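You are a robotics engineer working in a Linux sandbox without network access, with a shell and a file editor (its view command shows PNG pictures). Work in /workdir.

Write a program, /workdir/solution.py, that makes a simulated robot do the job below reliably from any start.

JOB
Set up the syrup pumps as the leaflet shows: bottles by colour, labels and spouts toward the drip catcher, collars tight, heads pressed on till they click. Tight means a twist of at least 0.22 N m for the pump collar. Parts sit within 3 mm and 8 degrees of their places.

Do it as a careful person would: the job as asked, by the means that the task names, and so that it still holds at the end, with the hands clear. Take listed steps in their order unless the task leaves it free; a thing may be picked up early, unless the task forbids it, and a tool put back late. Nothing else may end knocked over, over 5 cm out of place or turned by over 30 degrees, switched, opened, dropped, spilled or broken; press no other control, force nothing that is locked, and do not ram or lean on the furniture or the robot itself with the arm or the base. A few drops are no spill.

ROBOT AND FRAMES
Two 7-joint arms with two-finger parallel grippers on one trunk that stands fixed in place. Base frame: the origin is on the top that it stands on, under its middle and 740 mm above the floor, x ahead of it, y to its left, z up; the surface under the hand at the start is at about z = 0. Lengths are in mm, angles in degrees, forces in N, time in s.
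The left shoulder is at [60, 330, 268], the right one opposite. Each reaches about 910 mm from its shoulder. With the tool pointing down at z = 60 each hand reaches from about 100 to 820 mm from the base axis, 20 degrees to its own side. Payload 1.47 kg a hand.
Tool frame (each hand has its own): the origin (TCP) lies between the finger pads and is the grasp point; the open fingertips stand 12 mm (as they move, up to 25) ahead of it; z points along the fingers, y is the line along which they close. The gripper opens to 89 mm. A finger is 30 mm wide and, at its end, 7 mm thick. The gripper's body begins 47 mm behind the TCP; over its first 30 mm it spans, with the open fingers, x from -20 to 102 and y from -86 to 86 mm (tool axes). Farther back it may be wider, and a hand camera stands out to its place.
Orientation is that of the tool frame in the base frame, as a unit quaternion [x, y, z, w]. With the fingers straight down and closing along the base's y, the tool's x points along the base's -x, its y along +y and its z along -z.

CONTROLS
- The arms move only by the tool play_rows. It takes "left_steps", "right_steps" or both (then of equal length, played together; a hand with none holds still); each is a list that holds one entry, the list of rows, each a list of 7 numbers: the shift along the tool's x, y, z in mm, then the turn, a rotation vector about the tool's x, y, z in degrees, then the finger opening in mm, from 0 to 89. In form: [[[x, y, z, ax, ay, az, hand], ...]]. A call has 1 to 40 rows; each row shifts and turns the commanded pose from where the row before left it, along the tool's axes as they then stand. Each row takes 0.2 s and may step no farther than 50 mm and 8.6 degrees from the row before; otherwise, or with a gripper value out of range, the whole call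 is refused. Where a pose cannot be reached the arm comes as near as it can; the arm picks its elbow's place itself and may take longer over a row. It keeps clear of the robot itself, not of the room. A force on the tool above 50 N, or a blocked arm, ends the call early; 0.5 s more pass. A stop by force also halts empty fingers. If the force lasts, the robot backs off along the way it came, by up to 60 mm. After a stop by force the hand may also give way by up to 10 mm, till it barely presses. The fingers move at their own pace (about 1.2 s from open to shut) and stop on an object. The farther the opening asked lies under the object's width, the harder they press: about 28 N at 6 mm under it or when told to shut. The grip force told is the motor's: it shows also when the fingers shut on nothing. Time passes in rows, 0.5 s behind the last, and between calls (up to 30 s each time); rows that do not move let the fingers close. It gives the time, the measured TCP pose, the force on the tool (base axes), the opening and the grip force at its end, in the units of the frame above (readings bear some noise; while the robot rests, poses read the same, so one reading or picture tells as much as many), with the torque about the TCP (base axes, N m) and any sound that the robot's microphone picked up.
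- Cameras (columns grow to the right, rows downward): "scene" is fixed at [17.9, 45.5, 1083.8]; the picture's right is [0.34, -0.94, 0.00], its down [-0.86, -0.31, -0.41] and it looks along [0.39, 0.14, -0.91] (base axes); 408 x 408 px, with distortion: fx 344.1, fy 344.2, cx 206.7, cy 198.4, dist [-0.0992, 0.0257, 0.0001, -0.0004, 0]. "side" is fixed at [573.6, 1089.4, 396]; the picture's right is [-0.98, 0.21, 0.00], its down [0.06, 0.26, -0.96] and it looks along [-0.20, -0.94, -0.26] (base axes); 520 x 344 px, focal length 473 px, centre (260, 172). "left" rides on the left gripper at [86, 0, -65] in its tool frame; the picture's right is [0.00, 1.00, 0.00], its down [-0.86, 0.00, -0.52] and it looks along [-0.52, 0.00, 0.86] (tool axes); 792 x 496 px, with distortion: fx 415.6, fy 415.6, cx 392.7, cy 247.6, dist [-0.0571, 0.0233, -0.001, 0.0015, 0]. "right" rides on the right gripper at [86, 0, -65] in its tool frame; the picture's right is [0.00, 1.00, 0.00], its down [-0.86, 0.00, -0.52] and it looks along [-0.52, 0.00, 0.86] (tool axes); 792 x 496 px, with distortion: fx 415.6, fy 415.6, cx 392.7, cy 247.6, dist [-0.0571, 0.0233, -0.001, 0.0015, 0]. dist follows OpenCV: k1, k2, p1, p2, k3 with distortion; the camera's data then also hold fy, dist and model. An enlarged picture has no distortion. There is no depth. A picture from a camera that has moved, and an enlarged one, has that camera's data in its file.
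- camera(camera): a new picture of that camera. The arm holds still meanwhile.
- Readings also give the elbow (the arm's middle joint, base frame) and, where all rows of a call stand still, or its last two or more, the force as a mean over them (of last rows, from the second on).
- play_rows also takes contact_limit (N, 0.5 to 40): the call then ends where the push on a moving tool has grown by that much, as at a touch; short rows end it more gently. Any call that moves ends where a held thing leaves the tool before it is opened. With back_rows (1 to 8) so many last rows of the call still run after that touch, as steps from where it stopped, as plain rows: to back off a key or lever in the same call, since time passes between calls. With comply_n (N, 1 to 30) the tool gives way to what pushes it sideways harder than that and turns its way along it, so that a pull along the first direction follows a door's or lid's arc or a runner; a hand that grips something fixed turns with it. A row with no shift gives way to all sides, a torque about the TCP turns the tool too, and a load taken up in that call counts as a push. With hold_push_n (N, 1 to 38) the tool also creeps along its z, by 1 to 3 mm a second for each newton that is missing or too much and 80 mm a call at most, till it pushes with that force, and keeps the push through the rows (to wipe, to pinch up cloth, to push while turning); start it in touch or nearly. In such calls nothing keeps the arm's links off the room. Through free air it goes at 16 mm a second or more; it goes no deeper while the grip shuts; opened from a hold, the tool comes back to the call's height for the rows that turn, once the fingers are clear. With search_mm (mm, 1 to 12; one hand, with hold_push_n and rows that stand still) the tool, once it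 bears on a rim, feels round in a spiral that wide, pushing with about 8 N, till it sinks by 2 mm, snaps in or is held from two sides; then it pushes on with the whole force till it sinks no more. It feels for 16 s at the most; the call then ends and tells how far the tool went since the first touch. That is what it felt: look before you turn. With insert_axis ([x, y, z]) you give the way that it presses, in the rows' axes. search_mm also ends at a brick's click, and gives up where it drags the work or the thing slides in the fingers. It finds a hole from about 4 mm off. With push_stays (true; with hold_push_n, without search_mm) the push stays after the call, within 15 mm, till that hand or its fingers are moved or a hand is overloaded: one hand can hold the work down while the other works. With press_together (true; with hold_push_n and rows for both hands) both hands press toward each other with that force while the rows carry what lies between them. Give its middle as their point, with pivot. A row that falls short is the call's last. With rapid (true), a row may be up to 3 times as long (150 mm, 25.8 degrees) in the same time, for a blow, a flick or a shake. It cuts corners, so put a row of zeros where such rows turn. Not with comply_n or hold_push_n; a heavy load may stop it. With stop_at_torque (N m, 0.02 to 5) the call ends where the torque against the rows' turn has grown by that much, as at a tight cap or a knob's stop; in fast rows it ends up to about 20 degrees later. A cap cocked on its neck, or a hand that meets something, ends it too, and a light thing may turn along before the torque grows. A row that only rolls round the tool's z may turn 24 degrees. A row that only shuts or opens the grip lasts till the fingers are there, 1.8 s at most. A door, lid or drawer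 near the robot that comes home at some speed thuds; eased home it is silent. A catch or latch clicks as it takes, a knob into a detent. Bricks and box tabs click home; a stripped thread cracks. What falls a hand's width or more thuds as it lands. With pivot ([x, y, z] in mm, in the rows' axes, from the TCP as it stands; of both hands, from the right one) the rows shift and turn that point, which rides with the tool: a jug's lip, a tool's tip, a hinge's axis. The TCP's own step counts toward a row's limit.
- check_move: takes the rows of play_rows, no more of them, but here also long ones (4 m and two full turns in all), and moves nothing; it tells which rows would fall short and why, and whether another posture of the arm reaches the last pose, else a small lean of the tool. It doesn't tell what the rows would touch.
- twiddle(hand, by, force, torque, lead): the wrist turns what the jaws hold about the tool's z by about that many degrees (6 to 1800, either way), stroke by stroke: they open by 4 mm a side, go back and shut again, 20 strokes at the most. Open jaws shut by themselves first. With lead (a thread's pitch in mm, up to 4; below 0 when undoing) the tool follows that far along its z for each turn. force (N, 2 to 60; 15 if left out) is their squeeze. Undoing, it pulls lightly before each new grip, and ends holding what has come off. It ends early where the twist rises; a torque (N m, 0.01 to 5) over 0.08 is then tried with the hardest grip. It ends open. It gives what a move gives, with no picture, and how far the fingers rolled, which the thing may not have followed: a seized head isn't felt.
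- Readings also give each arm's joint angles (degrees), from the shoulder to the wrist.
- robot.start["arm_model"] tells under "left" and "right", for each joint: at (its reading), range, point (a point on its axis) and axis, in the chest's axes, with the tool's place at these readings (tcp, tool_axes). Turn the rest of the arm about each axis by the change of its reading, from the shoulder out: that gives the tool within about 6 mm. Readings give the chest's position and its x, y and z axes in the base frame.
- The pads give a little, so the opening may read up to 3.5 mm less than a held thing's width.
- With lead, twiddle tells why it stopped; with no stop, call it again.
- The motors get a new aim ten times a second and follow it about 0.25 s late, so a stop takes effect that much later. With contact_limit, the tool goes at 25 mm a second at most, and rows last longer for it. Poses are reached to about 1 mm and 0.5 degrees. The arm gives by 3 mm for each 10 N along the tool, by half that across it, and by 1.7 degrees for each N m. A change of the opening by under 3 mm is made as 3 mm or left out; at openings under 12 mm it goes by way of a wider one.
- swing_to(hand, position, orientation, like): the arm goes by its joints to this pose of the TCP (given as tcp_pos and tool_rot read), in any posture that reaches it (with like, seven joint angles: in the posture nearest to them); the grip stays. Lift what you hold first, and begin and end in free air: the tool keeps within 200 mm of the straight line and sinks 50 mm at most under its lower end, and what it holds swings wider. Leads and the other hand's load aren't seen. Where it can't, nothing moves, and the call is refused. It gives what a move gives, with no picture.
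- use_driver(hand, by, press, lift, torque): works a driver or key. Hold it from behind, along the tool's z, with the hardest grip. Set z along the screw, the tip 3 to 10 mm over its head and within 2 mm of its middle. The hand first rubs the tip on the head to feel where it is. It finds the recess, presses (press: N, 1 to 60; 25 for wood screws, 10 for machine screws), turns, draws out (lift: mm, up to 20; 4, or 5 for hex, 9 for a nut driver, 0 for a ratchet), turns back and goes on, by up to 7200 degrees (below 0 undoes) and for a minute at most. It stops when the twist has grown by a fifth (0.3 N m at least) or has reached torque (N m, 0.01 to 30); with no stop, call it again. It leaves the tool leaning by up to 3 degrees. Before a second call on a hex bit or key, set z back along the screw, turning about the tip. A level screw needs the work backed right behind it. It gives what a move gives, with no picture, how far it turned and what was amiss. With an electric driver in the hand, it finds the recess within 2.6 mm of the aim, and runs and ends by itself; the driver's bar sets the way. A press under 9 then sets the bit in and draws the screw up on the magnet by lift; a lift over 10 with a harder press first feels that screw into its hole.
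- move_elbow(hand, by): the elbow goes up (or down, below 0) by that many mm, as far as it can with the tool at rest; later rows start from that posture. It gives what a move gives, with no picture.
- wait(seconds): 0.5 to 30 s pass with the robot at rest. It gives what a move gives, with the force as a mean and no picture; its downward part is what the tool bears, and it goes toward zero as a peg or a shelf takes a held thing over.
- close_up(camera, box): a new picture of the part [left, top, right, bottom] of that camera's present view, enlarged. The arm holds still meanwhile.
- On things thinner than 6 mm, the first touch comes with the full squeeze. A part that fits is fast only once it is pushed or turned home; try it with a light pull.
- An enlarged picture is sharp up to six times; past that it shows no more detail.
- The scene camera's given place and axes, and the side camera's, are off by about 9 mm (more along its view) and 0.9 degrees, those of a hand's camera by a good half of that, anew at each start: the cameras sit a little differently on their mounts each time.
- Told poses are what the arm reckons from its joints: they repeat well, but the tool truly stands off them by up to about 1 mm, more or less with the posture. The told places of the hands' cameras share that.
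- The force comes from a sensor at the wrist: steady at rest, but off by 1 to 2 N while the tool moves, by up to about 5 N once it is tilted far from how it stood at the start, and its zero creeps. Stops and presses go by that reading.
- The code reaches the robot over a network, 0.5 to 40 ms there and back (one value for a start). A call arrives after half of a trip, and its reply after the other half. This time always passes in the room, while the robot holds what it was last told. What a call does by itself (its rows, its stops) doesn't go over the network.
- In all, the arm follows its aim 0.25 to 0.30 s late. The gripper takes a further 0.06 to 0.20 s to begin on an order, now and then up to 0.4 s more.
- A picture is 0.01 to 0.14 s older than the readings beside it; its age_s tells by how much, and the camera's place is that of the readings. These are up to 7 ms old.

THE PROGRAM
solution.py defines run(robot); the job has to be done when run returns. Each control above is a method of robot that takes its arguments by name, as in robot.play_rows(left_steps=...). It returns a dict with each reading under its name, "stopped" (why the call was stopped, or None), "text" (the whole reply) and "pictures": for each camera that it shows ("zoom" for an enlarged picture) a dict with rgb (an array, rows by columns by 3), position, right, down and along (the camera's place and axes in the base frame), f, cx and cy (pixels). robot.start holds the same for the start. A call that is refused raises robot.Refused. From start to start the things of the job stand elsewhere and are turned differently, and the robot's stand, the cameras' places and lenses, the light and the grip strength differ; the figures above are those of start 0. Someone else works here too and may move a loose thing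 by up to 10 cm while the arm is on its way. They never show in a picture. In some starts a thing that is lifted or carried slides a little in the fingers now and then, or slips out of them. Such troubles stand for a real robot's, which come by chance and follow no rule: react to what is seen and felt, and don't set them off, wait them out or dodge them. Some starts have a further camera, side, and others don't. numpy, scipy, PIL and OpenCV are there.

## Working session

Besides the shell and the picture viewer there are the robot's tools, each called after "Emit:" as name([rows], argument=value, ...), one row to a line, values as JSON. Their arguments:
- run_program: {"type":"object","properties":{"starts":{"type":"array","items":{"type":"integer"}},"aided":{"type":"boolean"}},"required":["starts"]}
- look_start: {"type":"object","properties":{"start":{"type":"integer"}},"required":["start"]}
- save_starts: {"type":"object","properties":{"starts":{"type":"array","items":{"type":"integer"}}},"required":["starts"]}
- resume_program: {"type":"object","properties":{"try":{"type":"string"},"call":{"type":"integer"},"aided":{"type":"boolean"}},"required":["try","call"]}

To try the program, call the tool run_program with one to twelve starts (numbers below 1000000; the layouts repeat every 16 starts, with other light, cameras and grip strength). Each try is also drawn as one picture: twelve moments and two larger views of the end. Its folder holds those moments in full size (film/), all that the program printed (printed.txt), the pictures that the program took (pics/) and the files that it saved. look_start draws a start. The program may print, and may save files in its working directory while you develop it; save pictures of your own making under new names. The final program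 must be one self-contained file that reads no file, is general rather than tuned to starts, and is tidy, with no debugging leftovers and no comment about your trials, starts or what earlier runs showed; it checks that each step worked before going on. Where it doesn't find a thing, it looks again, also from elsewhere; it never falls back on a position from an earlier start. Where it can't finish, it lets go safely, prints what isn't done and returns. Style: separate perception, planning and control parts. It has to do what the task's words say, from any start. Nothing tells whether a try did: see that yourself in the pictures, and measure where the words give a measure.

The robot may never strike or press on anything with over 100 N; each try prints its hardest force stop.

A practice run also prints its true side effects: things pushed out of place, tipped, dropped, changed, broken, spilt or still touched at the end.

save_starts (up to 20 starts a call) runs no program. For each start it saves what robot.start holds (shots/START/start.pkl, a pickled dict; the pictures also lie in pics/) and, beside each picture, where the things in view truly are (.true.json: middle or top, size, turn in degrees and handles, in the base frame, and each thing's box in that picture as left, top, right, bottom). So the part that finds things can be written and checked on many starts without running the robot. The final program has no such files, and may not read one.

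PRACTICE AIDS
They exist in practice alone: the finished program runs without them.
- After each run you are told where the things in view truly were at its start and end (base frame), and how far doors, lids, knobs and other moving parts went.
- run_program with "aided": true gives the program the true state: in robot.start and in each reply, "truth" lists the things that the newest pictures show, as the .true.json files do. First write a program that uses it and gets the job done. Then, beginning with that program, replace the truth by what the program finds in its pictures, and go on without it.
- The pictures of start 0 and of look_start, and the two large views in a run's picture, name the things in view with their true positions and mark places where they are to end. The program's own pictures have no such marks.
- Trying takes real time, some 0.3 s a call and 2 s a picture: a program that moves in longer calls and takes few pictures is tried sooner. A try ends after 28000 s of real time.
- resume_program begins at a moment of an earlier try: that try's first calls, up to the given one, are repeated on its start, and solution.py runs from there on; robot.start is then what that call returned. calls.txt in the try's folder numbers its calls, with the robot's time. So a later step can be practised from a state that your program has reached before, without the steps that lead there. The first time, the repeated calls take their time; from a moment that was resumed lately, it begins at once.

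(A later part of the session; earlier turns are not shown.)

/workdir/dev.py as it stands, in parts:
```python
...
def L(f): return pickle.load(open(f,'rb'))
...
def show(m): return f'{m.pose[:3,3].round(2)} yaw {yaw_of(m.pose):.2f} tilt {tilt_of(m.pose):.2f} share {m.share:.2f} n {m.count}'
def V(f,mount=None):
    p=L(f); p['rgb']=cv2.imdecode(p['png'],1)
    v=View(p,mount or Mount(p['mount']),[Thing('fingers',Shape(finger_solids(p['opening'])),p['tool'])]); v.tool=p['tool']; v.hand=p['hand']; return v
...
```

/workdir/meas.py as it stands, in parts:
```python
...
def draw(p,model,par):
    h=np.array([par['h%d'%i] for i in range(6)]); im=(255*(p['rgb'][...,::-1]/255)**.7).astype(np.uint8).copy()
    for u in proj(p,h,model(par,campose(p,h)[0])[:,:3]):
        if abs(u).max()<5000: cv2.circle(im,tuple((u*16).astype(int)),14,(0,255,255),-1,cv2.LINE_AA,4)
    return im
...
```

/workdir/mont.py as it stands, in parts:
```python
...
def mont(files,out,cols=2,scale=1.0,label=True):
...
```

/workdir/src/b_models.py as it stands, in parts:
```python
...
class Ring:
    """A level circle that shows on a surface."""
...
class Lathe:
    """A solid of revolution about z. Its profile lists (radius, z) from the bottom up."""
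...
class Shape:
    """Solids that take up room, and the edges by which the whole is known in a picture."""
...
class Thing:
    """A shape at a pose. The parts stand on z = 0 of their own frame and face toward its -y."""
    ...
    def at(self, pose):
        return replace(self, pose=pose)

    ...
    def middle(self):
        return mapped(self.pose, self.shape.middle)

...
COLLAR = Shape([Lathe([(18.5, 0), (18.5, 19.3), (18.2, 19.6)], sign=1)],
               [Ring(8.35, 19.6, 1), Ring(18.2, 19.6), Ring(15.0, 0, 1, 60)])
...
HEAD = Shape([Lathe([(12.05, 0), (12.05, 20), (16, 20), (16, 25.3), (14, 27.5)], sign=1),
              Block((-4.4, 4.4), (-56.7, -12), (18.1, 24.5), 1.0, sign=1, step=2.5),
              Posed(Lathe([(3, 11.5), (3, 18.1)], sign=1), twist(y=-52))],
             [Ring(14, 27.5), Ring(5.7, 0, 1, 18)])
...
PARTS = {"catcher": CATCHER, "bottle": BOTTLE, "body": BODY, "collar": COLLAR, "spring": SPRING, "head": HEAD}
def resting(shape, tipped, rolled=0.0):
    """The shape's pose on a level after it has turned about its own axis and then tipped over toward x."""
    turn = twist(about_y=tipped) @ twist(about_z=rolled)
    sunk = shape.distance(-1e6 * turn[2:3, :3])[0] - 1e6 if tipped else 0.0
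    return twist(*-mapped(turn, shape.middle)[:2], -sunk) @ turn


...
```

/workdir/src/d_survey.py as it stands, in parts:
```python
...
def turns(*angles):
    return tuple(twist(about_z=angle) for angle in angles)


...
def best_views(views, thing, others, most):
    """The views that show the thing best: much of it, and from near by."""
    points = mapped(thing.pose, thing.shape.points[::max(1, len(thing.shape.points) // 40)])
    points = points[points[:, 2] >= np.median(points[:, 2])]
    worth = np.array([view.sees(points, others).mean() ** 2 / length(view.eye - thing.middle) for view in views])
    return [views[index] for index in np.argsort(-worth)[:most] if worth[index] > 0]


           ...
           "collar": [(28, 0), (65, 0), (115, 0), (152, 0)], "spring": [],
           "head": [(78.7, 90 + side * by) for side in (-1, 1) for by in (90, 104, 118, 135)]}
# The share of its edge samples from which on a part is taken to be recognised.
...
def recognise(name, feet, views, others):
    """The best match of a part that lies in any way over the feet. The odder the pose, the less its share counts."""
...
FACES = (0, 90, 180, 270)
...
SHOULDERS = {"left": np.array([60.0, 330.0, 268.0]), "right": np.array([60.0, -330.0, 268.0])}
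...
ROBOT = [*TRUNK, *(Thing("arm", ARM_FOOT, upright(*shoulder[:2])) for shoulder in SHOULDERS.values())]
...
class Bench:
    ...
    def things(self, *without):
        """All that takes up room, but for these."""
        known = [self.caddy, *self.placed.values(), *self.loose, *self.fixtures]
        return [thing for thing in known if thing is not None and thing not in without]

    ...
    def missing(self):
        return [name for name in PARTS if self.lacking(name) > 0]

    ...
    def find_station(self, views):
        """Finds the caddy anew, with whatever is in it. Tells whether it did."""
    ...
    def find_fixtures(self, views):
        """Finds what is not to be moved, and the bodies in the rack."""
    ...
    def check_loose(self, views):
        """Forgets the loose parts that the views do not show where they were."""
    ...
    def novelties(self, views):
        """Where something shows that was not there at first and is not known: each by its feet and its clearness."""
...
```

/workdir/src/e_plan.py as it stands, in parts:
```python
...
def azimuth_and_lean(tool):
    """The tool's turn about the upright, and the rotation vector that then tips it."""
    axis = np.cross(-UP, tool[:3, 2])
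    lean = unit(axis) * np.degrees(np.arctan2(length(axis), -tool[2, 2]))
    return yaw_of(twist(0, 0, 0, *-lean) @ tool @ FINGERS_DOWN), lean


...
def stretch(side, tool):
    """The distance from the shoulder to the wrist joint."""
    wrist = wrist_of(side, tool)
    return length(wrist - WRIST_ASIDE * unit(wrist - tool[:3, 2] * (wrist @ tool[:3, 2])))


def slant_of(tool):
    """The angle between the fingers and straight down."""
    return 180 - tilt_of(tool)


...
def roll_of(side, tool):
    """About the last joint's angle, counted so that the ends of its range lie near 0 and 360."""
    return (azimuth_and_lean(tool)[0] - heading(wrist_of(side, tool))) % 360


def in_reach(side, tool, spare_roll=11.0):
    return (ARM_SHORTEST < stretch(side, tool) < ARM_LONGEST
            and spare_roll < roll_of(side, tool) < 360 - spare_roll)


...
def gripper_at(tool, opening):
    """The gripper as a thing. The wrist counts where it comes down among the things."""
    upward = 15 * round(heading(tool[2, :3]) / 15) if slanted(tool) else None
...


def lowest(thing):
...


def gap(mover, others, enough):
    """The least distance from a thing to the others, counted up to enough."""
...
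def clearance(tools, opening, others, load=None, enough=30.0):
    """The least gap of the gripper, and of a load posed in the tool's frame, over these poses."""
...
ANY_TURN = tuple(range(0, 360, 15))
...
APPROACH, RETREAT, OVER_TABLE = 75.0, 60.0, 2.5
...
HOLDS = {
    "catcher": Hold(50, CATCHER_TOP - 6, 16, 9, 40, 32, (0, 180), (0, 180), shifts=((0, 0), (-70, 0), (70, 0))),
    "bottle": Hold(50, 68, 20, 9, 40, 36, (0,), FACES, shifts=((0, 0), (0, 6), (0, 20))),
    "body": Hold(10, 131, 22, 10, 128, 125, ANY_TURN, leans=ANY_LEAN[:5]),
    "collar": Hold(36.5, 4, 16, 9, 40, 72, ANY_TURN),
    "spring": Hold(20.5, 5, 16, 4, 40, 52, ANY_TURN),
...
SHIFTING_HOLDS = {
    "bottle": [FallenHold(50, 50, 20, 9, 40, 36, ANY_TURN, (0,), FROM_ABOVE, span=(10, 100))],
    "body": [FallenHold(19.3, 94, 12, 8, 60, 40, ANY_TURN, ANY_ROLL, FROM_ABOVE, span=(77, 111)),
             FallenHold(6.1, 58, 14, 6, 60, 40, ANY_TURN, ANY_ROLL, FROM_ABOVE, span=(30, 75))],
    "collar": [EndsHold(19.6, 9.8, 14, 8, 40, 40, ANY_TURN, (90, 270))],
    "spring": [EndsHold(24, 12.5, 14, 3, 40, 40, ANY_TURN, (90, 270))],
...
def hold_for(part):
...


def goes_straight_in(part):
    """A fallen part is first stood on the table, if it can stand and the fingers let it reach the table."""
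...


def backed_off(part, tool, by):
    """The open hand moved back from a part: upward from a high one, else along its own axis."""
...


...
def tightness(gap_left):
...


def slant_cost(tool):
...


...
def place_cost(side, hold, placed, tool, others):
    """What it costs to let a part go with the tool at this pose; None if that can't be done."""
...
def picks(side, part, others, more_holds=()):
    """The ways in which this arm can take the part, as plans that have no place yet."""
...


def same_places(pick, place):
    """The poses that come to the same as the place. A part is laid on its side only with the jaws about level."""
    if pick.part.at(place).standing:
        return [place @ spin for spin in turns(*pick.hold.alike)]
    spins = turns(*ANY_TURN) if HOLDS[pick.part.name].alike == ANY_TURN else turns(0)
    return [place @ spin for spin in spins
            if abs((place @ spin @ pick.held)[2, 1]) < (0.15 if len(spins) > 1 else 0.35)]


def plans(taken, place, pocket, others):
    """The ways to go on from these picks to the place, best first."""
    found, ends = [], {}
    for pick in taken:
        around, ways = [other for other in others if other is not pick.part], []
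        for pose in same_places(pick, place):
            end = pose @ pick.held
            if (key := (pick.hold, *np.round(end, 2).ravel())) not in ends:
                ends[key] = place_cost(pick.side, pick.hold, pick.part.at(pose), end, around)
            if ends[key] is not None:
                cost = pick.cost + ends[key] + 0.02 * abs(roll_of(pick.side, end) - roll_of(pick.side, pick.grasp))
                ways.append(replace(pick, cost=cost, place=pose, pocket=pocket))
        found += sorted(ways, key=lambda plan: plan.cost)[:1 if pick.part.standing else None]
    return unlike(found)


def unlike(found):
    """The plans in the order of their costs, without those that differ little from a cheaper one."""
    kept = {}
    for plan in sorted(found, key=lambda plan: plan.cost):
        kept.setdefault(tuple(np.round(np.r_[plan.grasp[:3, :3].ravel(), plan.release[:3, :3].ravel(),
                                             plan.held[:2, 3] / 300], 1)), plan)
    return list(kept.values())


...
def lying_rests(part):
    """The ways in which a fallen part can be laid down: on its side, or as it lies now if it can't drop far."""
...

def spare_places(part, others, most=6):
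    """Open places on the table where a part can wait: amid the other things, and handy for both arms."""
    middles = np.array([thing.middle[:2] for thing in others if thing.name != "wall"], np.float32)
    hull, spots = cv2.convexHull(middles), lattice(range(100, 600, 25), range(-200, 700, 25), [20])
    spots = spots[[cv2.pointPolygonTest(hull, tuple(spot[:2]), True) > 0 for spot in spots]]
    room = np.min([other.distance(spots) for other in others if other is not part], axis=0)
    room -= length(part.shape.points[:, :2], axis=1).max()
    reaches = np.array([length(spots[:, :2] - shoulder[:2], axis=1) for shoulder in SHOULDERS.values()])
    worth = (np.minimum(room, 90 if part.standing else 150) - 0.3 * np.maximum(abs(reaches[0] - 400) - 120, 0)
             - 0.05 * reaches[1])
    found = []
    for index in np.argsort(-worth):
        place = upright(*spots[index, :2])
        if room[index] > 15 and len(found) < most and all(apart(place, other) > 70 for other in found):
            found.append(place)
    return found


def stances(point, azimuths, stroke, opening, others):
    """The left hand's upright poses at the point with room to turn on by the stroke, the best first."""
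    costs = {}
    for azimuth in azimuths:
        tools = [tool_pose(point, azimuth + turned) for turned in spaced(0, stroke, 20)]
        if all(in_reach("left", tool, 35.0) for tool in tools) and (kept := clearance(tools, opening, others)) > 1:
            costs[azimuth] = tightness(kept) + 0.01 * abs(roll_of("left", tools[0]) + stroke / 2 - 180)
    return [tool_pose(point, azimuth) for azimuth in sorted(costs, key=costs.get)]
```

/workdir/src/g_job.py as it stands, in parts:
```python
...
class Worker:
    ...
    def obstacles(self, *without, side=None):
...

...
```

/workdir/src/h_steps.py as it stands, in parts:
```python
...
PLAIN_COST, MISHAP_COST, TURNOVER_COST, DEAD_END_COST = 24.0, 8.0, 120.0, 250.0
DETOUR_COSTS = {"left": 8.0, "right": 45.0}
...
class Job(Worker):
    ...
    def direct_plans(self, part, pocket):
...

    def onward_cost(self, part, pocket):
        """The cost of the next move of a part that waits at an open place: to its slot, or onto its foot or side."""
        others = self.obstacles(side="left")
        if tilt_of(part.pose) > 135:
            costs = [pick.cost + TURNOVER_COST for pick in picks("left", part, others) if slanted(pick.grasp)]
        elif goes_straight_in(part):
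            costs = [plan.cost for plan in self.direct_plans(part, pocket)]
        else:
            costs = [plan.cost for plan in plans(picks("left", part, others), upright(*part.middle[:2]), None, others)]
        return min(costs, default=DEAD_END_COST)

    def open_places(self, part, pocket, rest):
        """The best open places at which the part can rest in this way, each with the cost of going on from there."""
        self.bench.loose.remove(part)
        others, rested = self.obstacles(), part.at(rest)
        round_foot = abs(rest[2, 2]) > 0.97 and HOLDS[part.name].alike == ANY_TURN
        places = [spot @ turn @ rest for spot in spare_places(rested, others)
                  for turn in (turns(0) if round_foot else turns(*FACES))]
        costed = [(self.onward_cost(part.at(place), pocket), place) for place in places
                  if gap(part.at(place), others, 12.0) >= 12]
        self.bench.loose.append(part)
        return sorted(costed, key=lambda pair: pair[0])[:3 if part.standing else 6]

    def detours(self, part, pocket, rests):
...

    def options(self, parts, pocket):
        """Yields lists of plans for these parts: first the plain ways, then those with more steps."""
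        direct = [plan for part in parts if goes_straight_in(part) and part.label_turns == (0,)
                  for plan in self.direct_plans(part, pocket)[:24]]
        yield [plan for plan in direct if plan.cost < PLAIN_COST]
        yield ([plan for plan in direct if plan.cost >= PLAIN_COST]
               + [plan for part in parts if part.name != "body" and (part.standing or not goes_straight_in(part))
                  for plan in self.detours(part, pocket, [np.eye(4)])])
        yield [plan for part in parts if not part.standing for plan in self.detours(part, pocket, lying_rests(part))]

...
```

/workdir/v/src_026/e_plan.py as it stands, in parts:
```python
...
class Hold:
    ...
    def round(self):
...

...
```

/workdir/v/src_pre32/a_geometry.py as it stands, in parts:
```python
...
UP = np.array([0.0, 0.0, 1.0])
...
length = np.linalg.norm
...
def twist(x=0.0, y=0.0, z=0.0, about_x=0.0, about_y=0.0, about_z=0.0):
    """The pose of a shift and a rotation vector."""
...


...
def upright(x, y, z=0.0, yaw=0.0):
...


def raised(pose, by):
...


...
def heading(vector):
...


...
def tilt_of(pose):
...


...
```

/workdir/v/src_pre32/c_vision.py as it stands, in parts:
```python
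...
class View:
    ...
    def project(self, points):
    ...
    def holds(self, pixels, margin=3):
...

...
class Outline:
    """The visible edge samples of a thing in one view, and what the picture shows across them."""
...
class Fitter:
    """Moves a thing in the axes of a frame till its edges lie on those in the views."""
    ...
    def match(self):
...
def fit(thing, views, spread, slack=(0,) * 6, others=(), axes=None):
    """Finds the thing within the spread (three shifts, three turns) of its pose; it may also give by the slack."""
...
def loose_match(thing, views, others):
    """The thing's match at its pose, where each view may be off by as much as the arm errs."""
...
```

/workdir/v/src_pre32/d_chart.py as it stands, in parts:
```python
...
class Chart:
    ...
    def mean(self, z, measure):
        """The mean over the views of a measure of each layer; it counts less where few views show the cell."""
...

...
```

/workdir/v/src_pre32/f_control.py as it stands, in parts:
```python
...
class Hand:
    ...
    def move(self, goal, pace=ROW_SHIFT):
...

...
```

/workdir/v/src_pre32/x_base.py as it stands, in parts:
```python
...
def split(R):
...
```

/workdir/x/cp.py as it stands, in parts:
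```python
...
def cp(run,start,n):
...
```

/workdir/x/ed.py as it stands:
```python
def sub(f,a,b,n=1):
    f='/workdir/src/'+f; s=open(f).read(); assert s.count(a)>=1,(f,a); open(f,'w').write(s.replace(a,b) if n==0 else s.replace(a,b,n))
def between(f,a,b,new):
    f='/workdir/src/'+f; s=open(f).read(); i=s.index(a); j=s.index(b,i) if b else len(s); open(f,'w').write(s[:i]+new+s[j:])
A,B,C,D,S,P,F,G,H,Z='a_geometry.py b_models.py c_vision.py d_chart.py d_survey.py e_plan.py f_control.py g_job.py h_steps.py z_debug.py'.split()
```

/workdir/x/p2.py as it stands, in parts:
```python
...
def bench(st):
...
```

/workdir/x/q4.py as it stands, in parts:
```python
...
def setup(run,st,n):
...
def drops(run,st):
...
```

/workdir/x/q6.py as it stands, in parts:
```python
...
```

```bash
cd /workdir/x; python3 - <<'EOF'
from ed import *
between(H,'    def onward_cost','    def options','''    def onward_cost(self, part, pocket):
        """The cost of the next move of a part that waits at an open place: to its slot, or onto its foot or side."""
        others = self.obstacles(side="left")
        if tilt_of(part.pose) > 135:
            return TURNOVER_COST + 0.05 * abs(length(part.middle - SHOULDERS["left"]) - 480)
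        found = (self.direct_plans(part, pocket) if goes_straight_in(part)
                 else plans(picks("left", part, others), upright(*part.middle[:2]), None, others))
        return found[0].cost if found else DEAD_END_COST

    def detours(self, part, pocket, rests):
        """Ways to move a part to an open place and rest it there, costed together with its next move."""
        self.bench.loose.remove(part)
        more_holds = () if part.at(rests[0]).standing else SHIFTING_HOLDS.get(part.name, ())
        taken = {side: picks(side, part, self.obstacles(side=side), more_holds) for side in DETOUR_COSTS}
        found = []
        for place in [place for rest in rests for place in open_places(part, rest, self.obstacles())]:
            ways = [plan for side in taken for plan in plans(taken[side], place, None, self.obstacles(side=side))[:6]]
            if ways and ((onward := self.onward_cost(part.at(place), pocket)) < DEAD_END_COST or not part.standing):
                found += [replace(plan, cost=0.5 * plan.cost + onward + DETOUR_COSTS[plan.side]) for plan in ways]
        self.bench.loose.append(part)
        return found

''')
sub(P,'def spare_places(part, others, most=6):','def spare_spots(part, others, most):')
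sub(P,'''def stances(point''','''def open_places(part, rest, others):
    """The part's poses at the spare spots, resting in this way and turned in any way that makes a difference."""
    spins = turns(0) if abs(rest[2, 2]) > 0.97 and HOLDS[part.name].alike == ANY_TURN else turns(*FACES)
    places = [spot @ spin @ rest for spot in spare_spots(part.at(rest), others, 6 if part.standing else 4)
              for spin in spins]
    return [place for place in places if gap(part.at(place), others, 12.0) >= 12]


def stances(point''')
EOF
cat > q7.py <<'EOF'
from cp import *
dev.NOTE=lambda *a:None
j=cp(31,3,1200); j.bench.doubted=[]; part=[p for p in j.bench.loose if p.name=='head'][0]
t0=time.time(); O=j.obstacles(part,side='left'); 
for pose in (part.pose, upright(250,300)@resting(HEAD,180)):
  part.pose=pose
  T=picks('left',part,O,SHIFTING_HOLDS['head']); print(len(T),time.time()-t0,collections.Counter((round(slant_of(p.held)),round(azimuth_and_lean(p.held)[0])%360 if 0 else round(heading(p.held[:3,1]))%180) for p in T),flush=True)
  for rest in lying_rests(part):
    t0=time.time(); print(round(tilt_of(rest)),[len(plans(T,P,None,O)) for P in open_places(part,rest,O)],time.time()-t0,flush=True)
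EOF
OMP_NUM_THREADS=1 timeout 570 python3 q7.py
```

```text
208 10.190903663635254 Counter({(150, 90): 32, (150, 105): 32, (150, 135): 19, (150, 120): 17, (150, 150): 17, (150, 165): 16, (150, 75): 14, (120, 135): 9, (120, 150): 9, (120, 165): 9, (120, 120): 8, (120, 105): 7, (150, 60): 7, (150, 0): 7, (150, 45): 5})
79 [0, 0, 0, 0, 0, 0, 0, 0, 0, 0, 0, 0, 0, 0, 0, 0] 0.27509474754333496
79 [0, 0, 0, 0, 0, 0, 0, 0, 0, 0, 0, 0, 0, 0, 0, 0] 0.4121394157409668
180 [16, 17, 19, 24, 18, 17, 21, 24, 14, 12, 14, 23, 19, 16, 24, 15] 27.302247047424316
239 32.38062787055969 Counter({(150, 0): 28, (150, 15): 20, (120, 30): 16, (150, 30): 16, (150, 45): 16, (150, 150): 16, (150, 165): 16, (120, 15): 15, (150, 60): 14, (150, 135): 14, (150, 120): 12, (120, 165): 9, (120, 0): 8, (120, 60): 8, (150, 75): 8, (150, 90): 8, (150, 105): 8, (120, 45): 6, (120, 150): 1})
79 [0, 0, 0, 0, 0, 0, 0, 0, 0, 0, 0, 0, 0, 0, 0, 0] 0.28604698181152344
79 [0, 0, 0, 0, 0, 0, 0, 0, 0, 0, 0, 0, 0, 0, 0, 0] 0.16441035270690918
180 [23, 23, 13, 14, 21, 22, 16, 18, 23, 22, 15, 6, 21, 18, 16, 23] 31.77770185470581
```

```bash
cd /workdir/x; python3 - <<'EOF'
from ed import *
between(P,'def same_places','def plans(','''def same_places(part, hold, place):
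    """The poses that come to the same as the place. A fallen part may be rolled, as long as it stays on the table."""
    if part.at(place).standing:
        return [place @ spin for spin in turns(*hold.alike)]
    return [place @ spin for spin in turns(*ANY_TURN) if lowest(part.at(place @ spin)) > lowest(part.at(place)) - 1]


''')
between(P,'def plans(','def unlike','''def plans(taken, place, pocket, others):
    """The ways to go on from these picks to the place, best first. Fallen parts are let go with the jaws level."""
    found, ends, poses = [], {}, {pick.hold: same_places(pick.part, pick.hold, place) for pick in taken[:1]}
    for pick in taken:
        around, ways = [other for other in others if other is not pick.part], []
        if pick.hold not in poses:
            poses[pick.hold] = same_places(pick.part, pick.hold, place)
        for pose in poses[pick.hold]:
            end, placed = pose @ pick.held, pick.part.at(pose)
            if not placed.standing and abs(end[2, 1]) > 0.15:
                continue
            if (key := (pick.hold, *np.round(end, 2).ravel())) not in ends:
                ends[key] = place_cost(pick.side, pick.hold, placed, end, around)
            if ends[key] is not None:
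                cost = (pick.cost + ends[key] + 2 * (placed.middle - pick.part.at(place).middle)[2]
                        + 0.02 * abs(roll_of(pick.side, end) - roll_of(pick.side, pick.grasp)))
                ways.append(replace(pick, cost=cost, place=pose, pocket=pocket))
        found += sorted(ways, key=lambda plan: plan.cost)[:1 if pick.part.standing else None]
    return unlike(found)


''')
sub(P,"{}, {pick.hold: same_places(pick.part, pick.hold, place) for pick in taken[:1]}","{}, {}")
sub(P,"    spins = turns(0) if abs(rest[2, 2]) > 0.97 and HOLDS[part.name].alike == ANY_TURN else turns(*FACES)\n",
"    spins = turns(0) if rest[2, 2] < -0.9 or (rest[2, 2] > 0.9 and hold_for(part).alike == ANY_TURN) else turns(*FACES)\n")
EOF
OMP_NUM_THREADS=1 timeout 570 python3 q7.py & OMP_NUM_THREADS=1 timeout 570 python3 q6.py 3 21; wait
```

```text
208 9.394019842147827 Counter({(150, 90): 32, (150, 105): 32, (150, 135): 19, (150, 120): 17, (150, 150): 17, (150, 165): 16, (150, 75): 14, (120, 135): 9, (120, 150): 9, (120, 165): 9, (120, 120): 8, (120, 105): 7, (150, 60): 7, (150, 0): 7, (150, 45): 5})
79 [0, 0, 0, 0, 0, 0, 0, 0, 0, 0, 0, 0, 0, 0, 0, 0] 0.557849645614624
79 [0, 0, 0, 0, 0, 0, 0, 0, 0, 0, 0, 0, 0, 0, 0, 0] 0.545687198638916
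180 [463, 476, 410, 415] 20.780598878860474
239 25.475889921188354 Counter({(150, 0): 28, (150, 15): 20, (120, 30): 16, (150, 30): 16, (150, 45): 16, (150, 150): 16, (150, 165): 16, (120, 15): 15, (150, 60): 14, (150, 135): 14, (150, 120): 12, (120, 165): 9, (120, 0): 8, (120, 60): 8, (150, 75): 8, (150, 90): 8, (150, 105): 8, (120, 45): 6, (120, 150): 1})
79 [0, 0, 0, 0, 0, 0, 0, 0, 0, 0, 0, 0, 0, 0, 0, 0] 0.7999775409698486
79 [0, 0, 0, 0, 0, 0, 0, 0, 0, 0, 0, 0, 0, 0, 0, 0] 0.6460063457489014
180 [454, 509, 402, 428] 21.479252338409424
3 l c131 h1 t-120 l150 [ 4.  8. -7.] pick s30 r225 rel s30 r287 [210. -37.  28.] tilt180 70s
 l c130 h1 t-30 l150 [ 8. -4. -7.] pick s30 r179 rel s30 r180 [205. -46.  28.] tilt180 130s
 l c130 h1 t-30 l150 [ 8. -4. -7.] pick s30 r180 rel s30 r180 [205. -46.  28.] tilt180 188s
 l c130 h1 t-30 l150 [ 8. -4. -7.] pick s30 r180 rel s30 r180 [205. -46.  28.] tilt180 247s

21 l c54 h11.5 t180 l120 [11.  0. -8.] pick s60 r220 rel s30 r225 [135. 125.  18.] tilt90 67s
 l c16 h11.5 t-0 l60 [12.  0. 27.] pick s30 r110 rel s60 r94 [ 225. -200.    0.] tilt0 93s
 l c2 h4 t105 l0 [ 0. -0. 27.] slot2 96s
```

```bash
cd /workdir/x; cat > q8.py <<'EOF'
from cp import *
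dev.NOTE=lambda *a:None
j=cp(31,3,1200); part=[p for p in j.bench.loose if p.name=='head'][0]
O=j.obstacles(part,side='left'); part.pose=upright(250,300)@resting(HEAD,180)
T=picks('left',part,O); rest=lying_rests(part)[0]; C=collections.Counter()
for place in open_places(part,rest,O)[:4]:
    P=same_places(part,T[0].hold,place); print(len(P), lowest(part.at(place)), [round(lowest(part.at(place@s)),1) for s in turns(*ANY_TURN)])
    for p in T:
        for pose in P:
            e=pose@p.held
            if abs(e[2,1])>.15: continue
            C[round(slant_of(p.held)),round(slant_of(e)/10)*10, in_reach('left',e,14), round(lowest(gripper_at(e,24))/3)*3]+=1
print(sorted(C.items()))
EOF
OMP_NUM_THREADS=1 timeout 300 python3 q8.py
```

```text
14 0.04701039289473208 [np.float64(0.0), np.float64(-13.2), np.float64(-24.5), np.float64(-33.1), np.float64(-38.4), np.float64(-40.0), np.float64(-39.5), np.float64(-35.6), np.float64(-28.3), np.float64(-18.0), np.float64(-5.4), np.float64(0.8), np.float64(0.3), np.float64(0.1), np.float64(0.5), np.float64(0.1), np.float64(0.1), np.float64(0.2), np.float64(0.1), np.float64(0.3), np.float64(0.1), np.float64(0.2), np.float64(0.6), np.float64(0.1)]
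14 0.04701039289473208 [np.float64(0.0), np.float64(-13.2), np.float64(-24.5), np.float64(-33.1), np.float64(-38.4), np.float64(-40.0), np.float64(-39.5), np.float64(-35.6), np.float64(-28.3), np.float64(-18.0), np.float64(-5.4), np.float64(0.8), np.float64(0.3), np.float64(0.1), np.float64(0.5), np.float64(0.1), np.float64(0.1), np.float64(0.2), np.float64(0.1), np.float64(0.3), np.float64(0.1), np.float64(0.2), np.float64(0.6), np.float64(0.1)]
14 0.04701039289473208 [np.float64(0.0), np.float64(-13.2), np.float64(-24.5), np.float64(-33.1), np.float64(-38.4), np.float64(-40.0), np.float64(-39.5), np.float64(-35.6), np.float64(-28.3), np.float64(-18.0), np.float64(-5.4), np.float64(0.8), np.float64(0.3), np.float64(0.1), np.float64(0.5), np.float64(0.1), np.float64(0.1), np.float64(0.2), np.float64(0.1), np.float64(0.3), np.float64(0.1), np.float64(0.2), np.float64(0.6), np.float64(0.1)]
14 0.04701039289473208 [np.float64(0.0), np.float64(-13.2), np.float64(-24.5), np.float64(-33.1), np.float64(-38.4), np.float64(-40.0), np.float64(-39.5), np.float64(-35.6), np.float64(-28.3), np.float64(-18.0), np.float64(-5.4), np.float64(0.8), np.float64(0.3), np.float64(0.1), np.float64(0.5), np.float64(0.1), np.float64(0.1), np.float64(0.2), np.float64(0.1), np.float64(0.3), np.float64(0.1), np.float64(0.2), np.float64(0.6), np.float64(0.1)]
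[((120, 40, np.True_, -15), 8), ((120, 40, np.True_, -12), 24), ((120, 40, np.True_, -9), 24), ((120, 40, np.True_, -3), 12), ((120, 160, np.False_, -306), 26), ((120, 160, np.False_, -303), 34), ((120, 160, np.False_, -300), 32), ((120, 160, np.True_, -306), 26), ((120, 160, np.True_, -303), 34), ((120, 160, np.True_, -300), 32), ((150, 70, np.False_, -69), 13), ((150, 70, np.False_, -66), 15), ((150, 70, np.False_, -63), 6), ((150, 70, np.False_, -60), 4), ((150, 70, np.False_, -15), 16), ((150, 70, np.False_, -12), 14), ((150, 70, np.False_, -9), 16), ((150, 70, np.False_, -6), 16), ((150, 70, np.True_, -69), 39), ((150, 70, np.True_, -66), 45), ((150, 70, np.True_, -63), 18), ((150, 70, np.True_, -60), 12), ((150, 70, np.True_, -15), 48), ((150, 70, np.True_, -12), 42), ((150, 70, np.True_, -9), 48), ((150, 70, np.True_, -6), 48), ((150, 130, np.False_, -237), 48), ((150, 130, np.False_, -234), 48), ((150, 130, np.False_, -231), 48), ((150, 130, np.False_, -228), 40), ((150, 130, np.True_, -237), 48), ((150, 130, np.True_, -234), 48), ((150, 130, np.True_, -231), 48), ((150, 130, np.True_, -228), 40)]
```

```bash
cd /workdir/x; python3 - <<'EOF'
from ed import *
between(P,'def place_cost','def picks','''def place_cost(side, hold, placed, tool, others):
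    """What it costs to let a part go with the tool at this pose; None if that can't be done.

    A part that is laid on its side may be let go a little early, when the fingertips meet the table.
    """
    way = [tool, raised(tool, 30), backed_off(placed, tool, RETREAT), raised(tool, max(hold.hover, RETREAT))]
    if (slant_of(tool) > 95 or not all(in_reach(side, pose, 14.0) for pose in (way[0], *way[-2:]))
            or (early := max(0.5 - lowest(gripper_at(tool, hold.width)), 0)) > (0 if placed.standing else 11)):
        return None
    if (kept := clearance(way, hold.width + 10, others, enough=20.0)) < 1:
        return None
    return (tightness(kept) + slant_cost(tool) + 2 * early + 0.15 * max(stretch(side, way[-1]) - 570, 0)
            + 0.1 * max(260 - stretch(side, tool), 0))


''')
EOF
export OMP_NUM_THREADS=1; timeout 570 python3 q6.py 3 & (cd ..; timeout 570 python3 x/p3.py 5 head,collar 4); wait
```

```text
head [204.  -1.] tilt79 l c24 pick s18 r344 rel s75 r88 slot1 | 3s np0
head [276.  80.] tilt79 l c59 pick s11 r264 rel s90 r93 slot1 | 3s np0
3 l c32 h1 t15 l150 [12.  3. -7.] pick s30 r95 rel s71 r149 [ 180. -111.   12.] tilt79 111s
 l c10 h1 t12 l75 [17.  4.  6.] pick s4 r165 rel s75 r288 [380. 119. 170.] slot2 115s

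head [331. -40.] tilt180 l c136 pick s30 r106 rel s30 r121 tilt180 | r c79 pick s60 r279 rel s41 r211 tilt79 | l c15 pick s4 r157 rel s75 r95 slot1 | 426s np41
head [251. -70.] tilt79 l c18 pick s4 r243 rel s75 r85 slot1 | 4s np0
collar [156. 164.] tilt90 l c23 pick s30 r152 rel s60 r94 tilt0 | 16s np0
```

```bash
cd /workdir/x; python3 - <<'EOF'
from ed import *
sub(S,'''"head": [(78.7, 90 + side * by) for side in (-1, 1) for by in (90, 104, 118, 135)]}''','''"head": [(165, 90), (165, 270), *((78.7, 90 + side * by) for side in (-1, 1) for by in (90, 104, 118, 135))]}''')
EOF
cat > q9.py <<'EOF'
"recognise on run 31: q9.py start[:n] ..."
from q4 import *
dev.NOTE=lambda *a:None
for a in sys.argv[1:]:
    st,*ns=map(int,a.split(':'))
    for n in ns or drops(31,st):
        j,whole,close,T=setup(31,st,n); b=j.bench; b.doubted=[]
        b.find_station(whole); b.check_loose(whole); b.find_fixtures(whole)
        odd=[t for t in T if any(k in t['name'] for k in b.missing()) and not any(p.name in t['name'] and length(p.middle[:2]-t['centre'][:2])<12 for p in b.things())]
        N=b.novelties(whole); print(st,n,b.missing(),[(t['name'][5:],np.array(t['centre']).astype(int).tolist(),t['tilt']) for t in odd],flush=True)
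        for feet,c in N[:2]:
            if c<.38 or not b.missing(): continue
            t0=time.time(); p=feet.mean(0)+UP*12
            cv=[v for v in close if v.holds(v.project(p[None]),60)[0]][:3]
            views=cv if len(cv)>1 else cv+best_views(whole,Thing('spot',COLLAR,upright(*feet.mean(0))),b.things(),3)
            M={name:recognise(name,feet,views,b.things()+ROBOT) for name in b.missing()}
            print('   ',feet.mean(0)[:2].round(),round(c,2),len(cv),[(k,Thing(k,PARTS[k],m.pose).middle.round().tolist(),round(tilt_of(m.pose)),round(m.share,2),m.count) for k,m in M.items()],round(time.time()-t0),flush=True)
EOF
export OMP_NUM_THREADS=1; (timeout 3000 python3 q9.py 30 45 25 42 1 16 > ../v/q9a.txt 2>&1 &) ; (timeout 3000 python3 q9.py 3 21 22 39 40 43 > ../v/q9b.txt 2>&1 &); sleep 560; cat ../v/q9a.txt ../v/q9b.txt
```

```text
30 91 ['catcher'] [('catcher', [399, -26, 9], 0)]
    [398. -31.] 0.76 3 [('catcher', [399.0, -26.0, 8.0], 0, 0.87, 660)] 35
30 240 ['body'] [('body', [444, 163, 44], 83)]
Traceback (most recent call last):
  File "/workdir/x/q9.py", line 16, in <module>
    M={name:recognise(name,feet,views,b.things()+ROBOT) for name in b.missing()}
            ~~~~~~~~~^^^^^^^^^^^^^^^^^^^^^^^^^^^^^^^^^^
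  File "/workdir/src/d_survey.py", line 152, in recognise
    for attitude, pose in rough_poses(name, feet, views, others):
                          ~~~~~~~~~~~^^^^^^^^^^^^^^^^^^^^^^^^^^^
  File "/workdir/src/d_survey.py", line 143, in rough_poses
    scores, count = map(sum, zip(*(edges.scores(thing, shifts) for edges in maps)))
    ^^^^^^^^^^^^^
ValueError: not enough values to unpack (expected 2, got 0)
3 114 ['bottle'] [(' bottle', [712, 526, 64], 0)]
    [738. 524.] 0.49 3 [('bottle', [712.0, 527.0, 64.0], 0, 0.78, 549)] 31
3 186 ['bottle'] [(' bottle', [643, 537, 25], 90)]
    [629. 526.] 0.57 3 [('bottle', [643.0, 539.0, 25.0], 90, 0.76, 421)] 28
3 472 ['spring'] [('spring', [309, 277, 11], 90)]
    [313. 272.] 0.6 3 [('spring', [310.0, 278.0, 10.0], 90, 0.77, 207)] 4
3 608 ['spring'] [('spring', [52, 74, 12], 0)]
    [64. 74.] 0.54 3 [('spring', [52.0, 74.0, 12.0], 0, 0.82, 207)] 5
3 745 ['head'] [('head', [438, -32, 22], 166)]
    [430. -26.] 0.53 3 [('head', [440.0, -31.0, 22.0], 166, 0.67, 450)] 45
21 265 ['collar'] [('collar', [56, 63, 10], 180)]
    [71. 66.] 0.55 3 [('collar', [55.0, 62.0, 10.0], 0, 0.63, 433)] 14
22 119 ['bottle'] [(' bottle', [819, 538, 25], 90)]
    [808. 523.] 0.52 3 [('bottle', [820.0, 538.0, 25.0], 90, 0.71, 313)] 26
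22 279 ['bottle'] [(' bottle', [594, 324, 27], 89)]
    [579. 325.] 0.55 3 [('bottle', [595.0, 324.0, 27.0], 89, 0.71, 358)] 28
22 418 ['body'] [('body', [640, 355, 11], 85)]
    [634. 369.] 0.63 3 [('body', [641.0, 356.0, 10.0], 85, 0.85, 549)] 43
39 99 ['catcher'] [('catcher', [379, -11, 9], 0)]
    [386. -15.] 0.76 3 [('catcher', [380.0, -12.0, 8.0], 0, 0.89, 660)] 33
39 298 ['body'] [('body', [587, 102, 11], 85)]
    [582. 103.] 0.65 3 [('body', [588.0, 101.0, 10.0], 85, 0.84, 690)] 41
39 438 ['collar'] []
    [ 253. -182.] 0.49 3 [('collar', [243.0, -194.0, 10.0], 180, 0.69, 432)] 15
```

```bash
cd /workdir; cat v/q9b.txt | tail -n +21; grep -n "class Ground" -A32 src/d_chart.py; grep -n "class EdgeMap" -A36 src/d_chart.py; cd x; cat > q10.py <<'EOF'
from q4 import *
dev.NOTE=lambda *a:None
ims=[]
for st,n,xy in ((21,265,(55,62)),(39,438,(243,-194))):
    j,whole,close,T=setup(31,st,n); b=j.bench; p=np.r_[xy,12]
    cv=[v for v in close if v.holds(v.project(p[None]),60)[0]][:3]
    for tip in (0,180):
        t=Thing('collar',COLLAR,upright(*xy)@resting(COLLAR,tip)); m=fit(t,cv,(3,3,0,0,0,0),axes=twist(*t.middle)); t.pose=m.pose
        print(st,tip,show(loose_match(t,cv,[])),[round(loose_match(t,[v],[]).share,2) for v in cv])
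        for v in cv:
            im=draw(v,[t],gamma=.5); c=v.project(t.middle[None])[0].astype(int); r=int(32*Outline(v,t).scale)
            ims.append(cv2.resize(im[max(c[1]-r,0):c[1]+r,max(c[0]-r,0):c[0]+r],(260,260)))
mont(ims,'/workdir/v/m.png',6,1.)
EOF
OMP_NUM_THREADS=1 python3 q10.py
```

```text
39 298 ['body'] [('body', [587, 102, 11], 85)]
    [582. 103.] 0.65 3 [('body', [588.0, 101.0, 10.0], 85, 0.84, 690)] 41
39 438 ['collar'] []
    [ 253. -182.] 0.49 3 [('collar', [243.0, -194.0, 10.0], 180, 0.69, 432)] 15
39 607 ['spring'] [('spring', [532, 314, 11], 90)]
    [532. 313.] 0.59 3 [('spring', [533.0, 313.0, 10.0], 90, 0.84, 207)] 4
40 177 ['body'] [('body', [569, 354, 11], 85)]
    [566. 371.] 0.64 3 [('body', [569.0, 354.0, 10.0], 85, 0.84, 697)] 43
40 287 ['body'] [('body', [562, 374, 11], 85)]
    [546. 380.] 0.64 3 [('body', [561.0, 374.0, 10.0], 85, 0.83, 683)] 43
43 154 ['bottle'] [(' bottle', [434, 404, 37], 79)]
    [432. 410.] 0.49 3 [('bottle', [434.0, 404.0, 38.0], 79, 0.68, 355)] 31
43 278 ['body'] [('body', [290, 141, 28], 72)]
    [288. 118.] 0.6 3 [('body', [290.0, 141.0, 28.0], 72, 0.76, 682)] 48
100:class Ground:
101-    """The heights of the table and of the low things on it, around a point."""
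102-    STEP, REACH, HIGHEST = 3.0, 210.0, 62.0
103-
104-    def __init__(self, things, centre):
105-        self.low, self.heights = centre[:2] - self.REACH, np.zeros((int(2 * self.REACH / self.STEP),) * 2)
106-        for thing in things:
107-            if thing.name != "wall" and thing.distance(centre[None])[0] < self.REACH:
108-                points = mapped(thing.pose, thing.shape.skin)
109-                points = points[points[:, 2] < self.HIGHEST]
110-                np.maximum.at(self.heights, self.cells(points), points[:, 2])
111-        self.heights = ndimage.minimum_filter(self.heights, 2)
112-
113-    def cells(self, points):
114-        cells = np.clip((points[..., :2] - self.low) / self.STEP, 0, len(self.heights) - 1).astype(int)
115-        return cells[..., 0], cells[..., 1]
116-
117-    def lifts(self, thing, shifts):
118-        """For each shift of a thing that rests on the table, how much higher it rests there."""
119-        points = thing.points[::max(1, len(thing.shape.points) // 80)]
120-        return np.maximum((self.heights[self.cells(points + shifts[:, None])] - points[:, 2]).max(1), 0)
121-
122-
123-class EdgeMap:
124-    """A view's edges, but for those of known things; coarse enough to try a thing at very many places near a point."""
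125-
126-    def __init__(self, view, point, known):
127-        self.view, self.shrink = view, min(1.0, 1.3 * length(view.eye - point) / view.focal[0])
128-        small, free = (cv2.resize(image, None, fx=self.shrink, fy=self.shrink, interpolation=cv2.INTER_AREA)
129-                       for image in (view.tones, view.uncovered(known, 3)))
130-        self.field = np.pad(ndimage.gaussian_filter(edge_directions(small) * free, 1.2).astype(np.complex64), 1)
131-
132-    def scores(self, thing, shifts):
123:class EdgeMap:
124-    """A view's edges, but for those of known things; coarse enough to try a thing at very many places near a point."""
125-
126-    def __init__(self, view, point, known):
127-        self.view, self.shrink = view, min(1.0, 1.3 * length(view.eye - point) / view.focal[0])
128-        small, free = (cv2.resize(image, None, fx=self.shrink, fy=self.shrink, interpolation=cv2.INTER_AREA)
129-                       for image in (view.tones, view.uncovered(known, 3)))
130-        self.field = np.pad(ndimage.gaussian_filter(edge_directions(small) * free, 1.2).astype(np.complex64), 1)
131-
132-    def scores(self, thing, shifts):
133-        """For each shift of the thing, the sum of how well its edge samples lie on edges; and their number."""
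134-        outline = Outline(self.view, thing)
135-        moves = self.view.project(thing.middle + shifts) - self.view.project(thing.middle)
136-        columns, rows = (np.clip(((outline.pixels[:, axis] + moves[:, axis, None]) * self.shrink + 1.2).astype(int),
137-                                 0, size - 1) for axis, size in enumerate(self.field.shape[::-1]))
138-        return (self.field[rows, columns] @ (outline.normals @ [1, -1j]) ** 2).real, len(outline)
21 0 [55.48 62.45 -0.  ] yaw 0.00 tilt 0.00 share 0.65 n 444 [0.68, 0.64, 0.63]
21 180 [55.43 62.18 19.6 ] yaw 180.00 tilt 180.00 share 0.64 n 454 [0.7, 0.67, 0.55]
39 0 [ 243.29 -194.15   -0.  ] yaw 0.00 tilt 0.00 share 0.64 n 444 [0.69, 0.59, 0.64]
39 180 [ 243.33 -193.67   19.6 ] yaw -180.00 tilt 180.00 share 0.68 n 452 [0.65, 0.63, 0.75]
```

View /workdir/v/m.png

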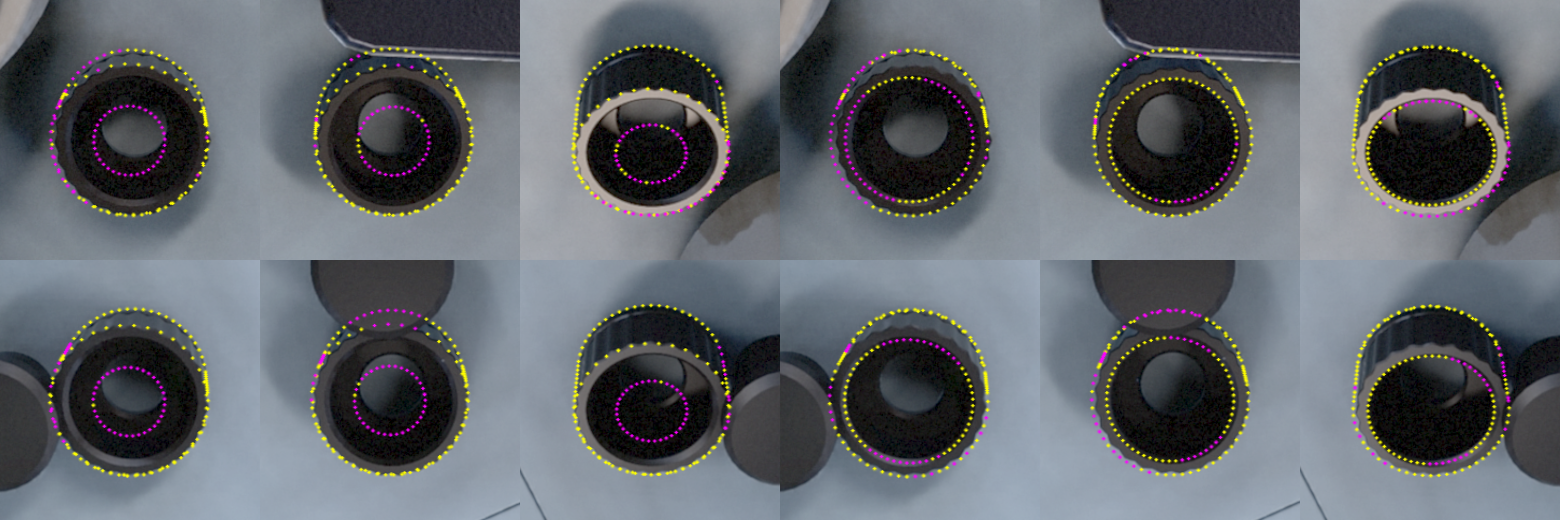

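```bash
cd /workdir/x; cat > q11.py <<'EOF'
from cp import *
import re
dev.NOTE=lambda *a:None
HOLE=Shape(COLLAR.solids,[Ring(8.35,19.6,1)],outlined=False)
FL=twist(z=19.6,about_x=180); up=[]; fl=[]
for d in sorted(glob.glob('/workdir/runs/03[01]_start*')):
    log=open(d+'/log.txt').read()
    for n,xyz,tilt,share in re.findall(r'v(\d+) sight collar \[\[([^\]]*)\] yaw \S+ tilt (\S+) share (\S+)',log):
        p=np.array(xyz.split(),float)
        if p[2]>40: continue
        f=f'{d}/v{int(n):03d}.pkl'; P=L(f)
        T=[t for t in P['truth'] or [] if 'collar' in t['name'] and length(t['centre'][:2]-p[:2])<14]
        if not T: continue
        tt=T[0]['tilt']; v=V(f)
        if 45<tt<135: continue
        t=Thing('collar',COLLAR,upright(*p[:2])); t.pose=fit(t,[v],(2,2,0,0,0,0)).pose
        m=loose_match(Thing('h',HOLE,t.pose),[v],[]); m0=Fitter(Thing('h',HOLE,t.pose),[v]).match()
        (up if tt<45 else fl).append((round(m0.share,2),round(m.share,2),float(share)))
        if tt>135: print(f,fl[-1])
print(len(up),sorted(up)[:8],sorted(up,key=lambda u:u[2])[:5])
V6=[]
for st,n,xy in ((21,265,(55,62)),(39,438,(243,-194))):
    from q4 import setup
    j,whole,close,T=setup(31,st,n); p=np.r_[xy,12]
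    V6+=[(v,xy) for v in close if v.holds(v.project(p[None]),60)[0]][:3]
for ro in (17.8,18.15,18.5):
  for ri,zi in ((14.2,0),(14.5,0),(14.8,0),(15.1,0),(15.4,0)):
    S=Shape([Lathe([(ro,0),(18.5,2),(18.5,19.3),(18.2,19.6)],sign=1)],[Ring(8.35,19.6,1),Ring(18.2,19.6),Ring(ri,zi,1,60)])
    print(ro,ri,[round(fit(Thing('c',S,upright(*xy)@FL),[v],(2,2,0,0,0,0)).share,2) for v,xy in V6])
EOF
OMP_NUM_THREADS=1 timeout 550 python3 q11.py
```

```text
/workdir/runs/031_start21/v356.pkl (0.03, 0.03, 0.63)
/workdir/runs/031_start21/v372.pkl (0.14, 0.14, 0.73)
45 [(0.86, 0.89, 0.93), (0.94, 0.97, 0.97), (0.94, 1.0, 0.93), (0.97, 0.97, 0.97), (0.97, 0.97, 0.97), (0.97, 1.0, 0.95), (0.97, 1.0, 0.95), (0.97, 1.0, 0.95)] [(1.0, 1.0, 0.89), (1.0, 1.0, 0.92), (1.0, 1.0, 0.93), (0.94, 1.0, 0.93), (0.86, 0.89, 0.93)]
17.8 14.2 [0.77, 0.64, 0.51, 0.74, 0.65, 0.68]
17.8 14.5 [0.75, 0.68, 0.47, 0.77, 0.67, 0.59]
17.8 14.8 [0.64, 0.6, 0.47, 0.6, 0.61, 0.57]
17.8 15.1 [0.65, 0.67, 0.58, 0.55, 0.66, 0.59]
17.8 15.4 [0.74, 0.76, 0.81, 0.75, 0.76, 0.88]
18.15 14.2 [0.77, 0.69, 0.54, 0.75, 0.64, 0.68]
18.15 14.5 [0.74, 0.66, 0.51, 0.76, 0.66, 0.61]
18.15 14.8 [0.67, 0.63, 0.44, 0.66, 0.63, 0.57]
18.15 15.1 [0.67, 0.68, 0.61, 0.62, 0.49, 0.63]
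18.15 15.4 [0.74, 0.76, 0.82, 0.74, 0.82, 0.85]
18.5 14.2 [0.67, 0.56, 0.54, 0.69, 0.53, 0.67]
18.5 14.5 [0.7, 0.61, 0.49, 0.73, 0.62, 0.65]
18.5 14.8 [0.62, 0.68, 0.43, 0.63, 0.64, 0.63]
18.5 15.1 [0.64, 0.7, 0.6, 0.6, 0.59, 0.64]
18.5 15.4 [0.65, 0.66, 0.83, 0.61, 0.61, 0.77]
```

```bash
cd /workdir/x; python3 - <<'EOF'
s=open('q11.py').read()
s=s.replace("        m=loose_match(Thing('h'","        if tt<45: UPV.append((v,p[:2]))\n        m=loose_match(Thing('h'").replace("up=[]; fl=[]","up=[]; fl=[]; UPV=[]")
s=s.replace("(17.8,18.15,18.5)","(18.0,18.25,18.5)").replace("((14.2,0),(14.5,0),(14.8,0),(15.1,0),(15.4,0))","((15.4,0),(15.6,0),(15.8,0),(16.0,0))")
s+="  print('   up',np.mean([fit(Thing('c',S,upright(*xy)),[v],(2,2,0,0,0,0)).share for v,xy in UPV[::2]]))\n"
open('q11.py','w').write(s)
EOF
OMP_NUM_THREADS=1 timeout 550 python3 q11.py | tail -15; tail -n 8 ../v/q9b.txt
```

```text
18.0 15.4 [0.74, 0.89, 0.81, 0.74, 0.78, 0.86]
18.0 15.6 [0.74, 0.89, 0.81, 0.74, 0.84, 0.87]
18.0 15.8 [0.74, 0.89, 0.81, 0.75, 0.84, 0.88]
18.0 16.0 [0.75, 0.9, 0.75, 0.74, 0.8, 0.87]
   up 0.9286249662420676
18.25 15.4 [0.74, 0.72, 0.83, 0.71, 0.7, 0.85]
18.25 15.6 [0.74, 0.9, 0.83, 0.73, 0.82, 0.87]
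18.25 15.8 [0.74, 0.89, 0.83, 0.75, 0.82, 0.85]
18.25 16.0 [0.72, 0.89, 0.78, 0.71, 0.73, 0.82]
   up 0.9579387270301111
18.5 15.4 [0.65, 0.66, 0.83, 0.61, 0.61, 0.77]
18.5 15.6 [0.68, 0.81, 0.84, 0.68, 0.74, 0.83]
18.5 15.8 [0.65, 0.79, 0.83, 0.64, 0.73, 0.81]
18.5 16.0 [0.63, 0.77, 0.77, 0.62, 0.66, 0.77]
   up 0.9648823198129761
40 177 ['body'] [('body', [569, 354, 11], 85)]
    [566. 371.] 0.64 3 [('body', [569.0, 354.0, 10.0], 85, 0.84, 697)] 43
40 287 ['body'] [('body', [562, 374, 11], 85)]
    [546. 380.] 0.64 3 [('body', [561.0, 374.0, 10.0], 85, 0.83, 683)] 43
43 154 ['bottle'] [(' bottle', [434, 404, 37], 79)]
    [432. 410.] 0.49 3 [('bottle', [434.0, 404.0, 38.0], 79, 0.68, 355)] 31
43 278 ['body'] [('body', [290, 141, 28], 72)]
    [288. 118.] 0.6 3 [('body', [290.0, 141.0, 28.0], 72, 0.76, 682)] 48
```

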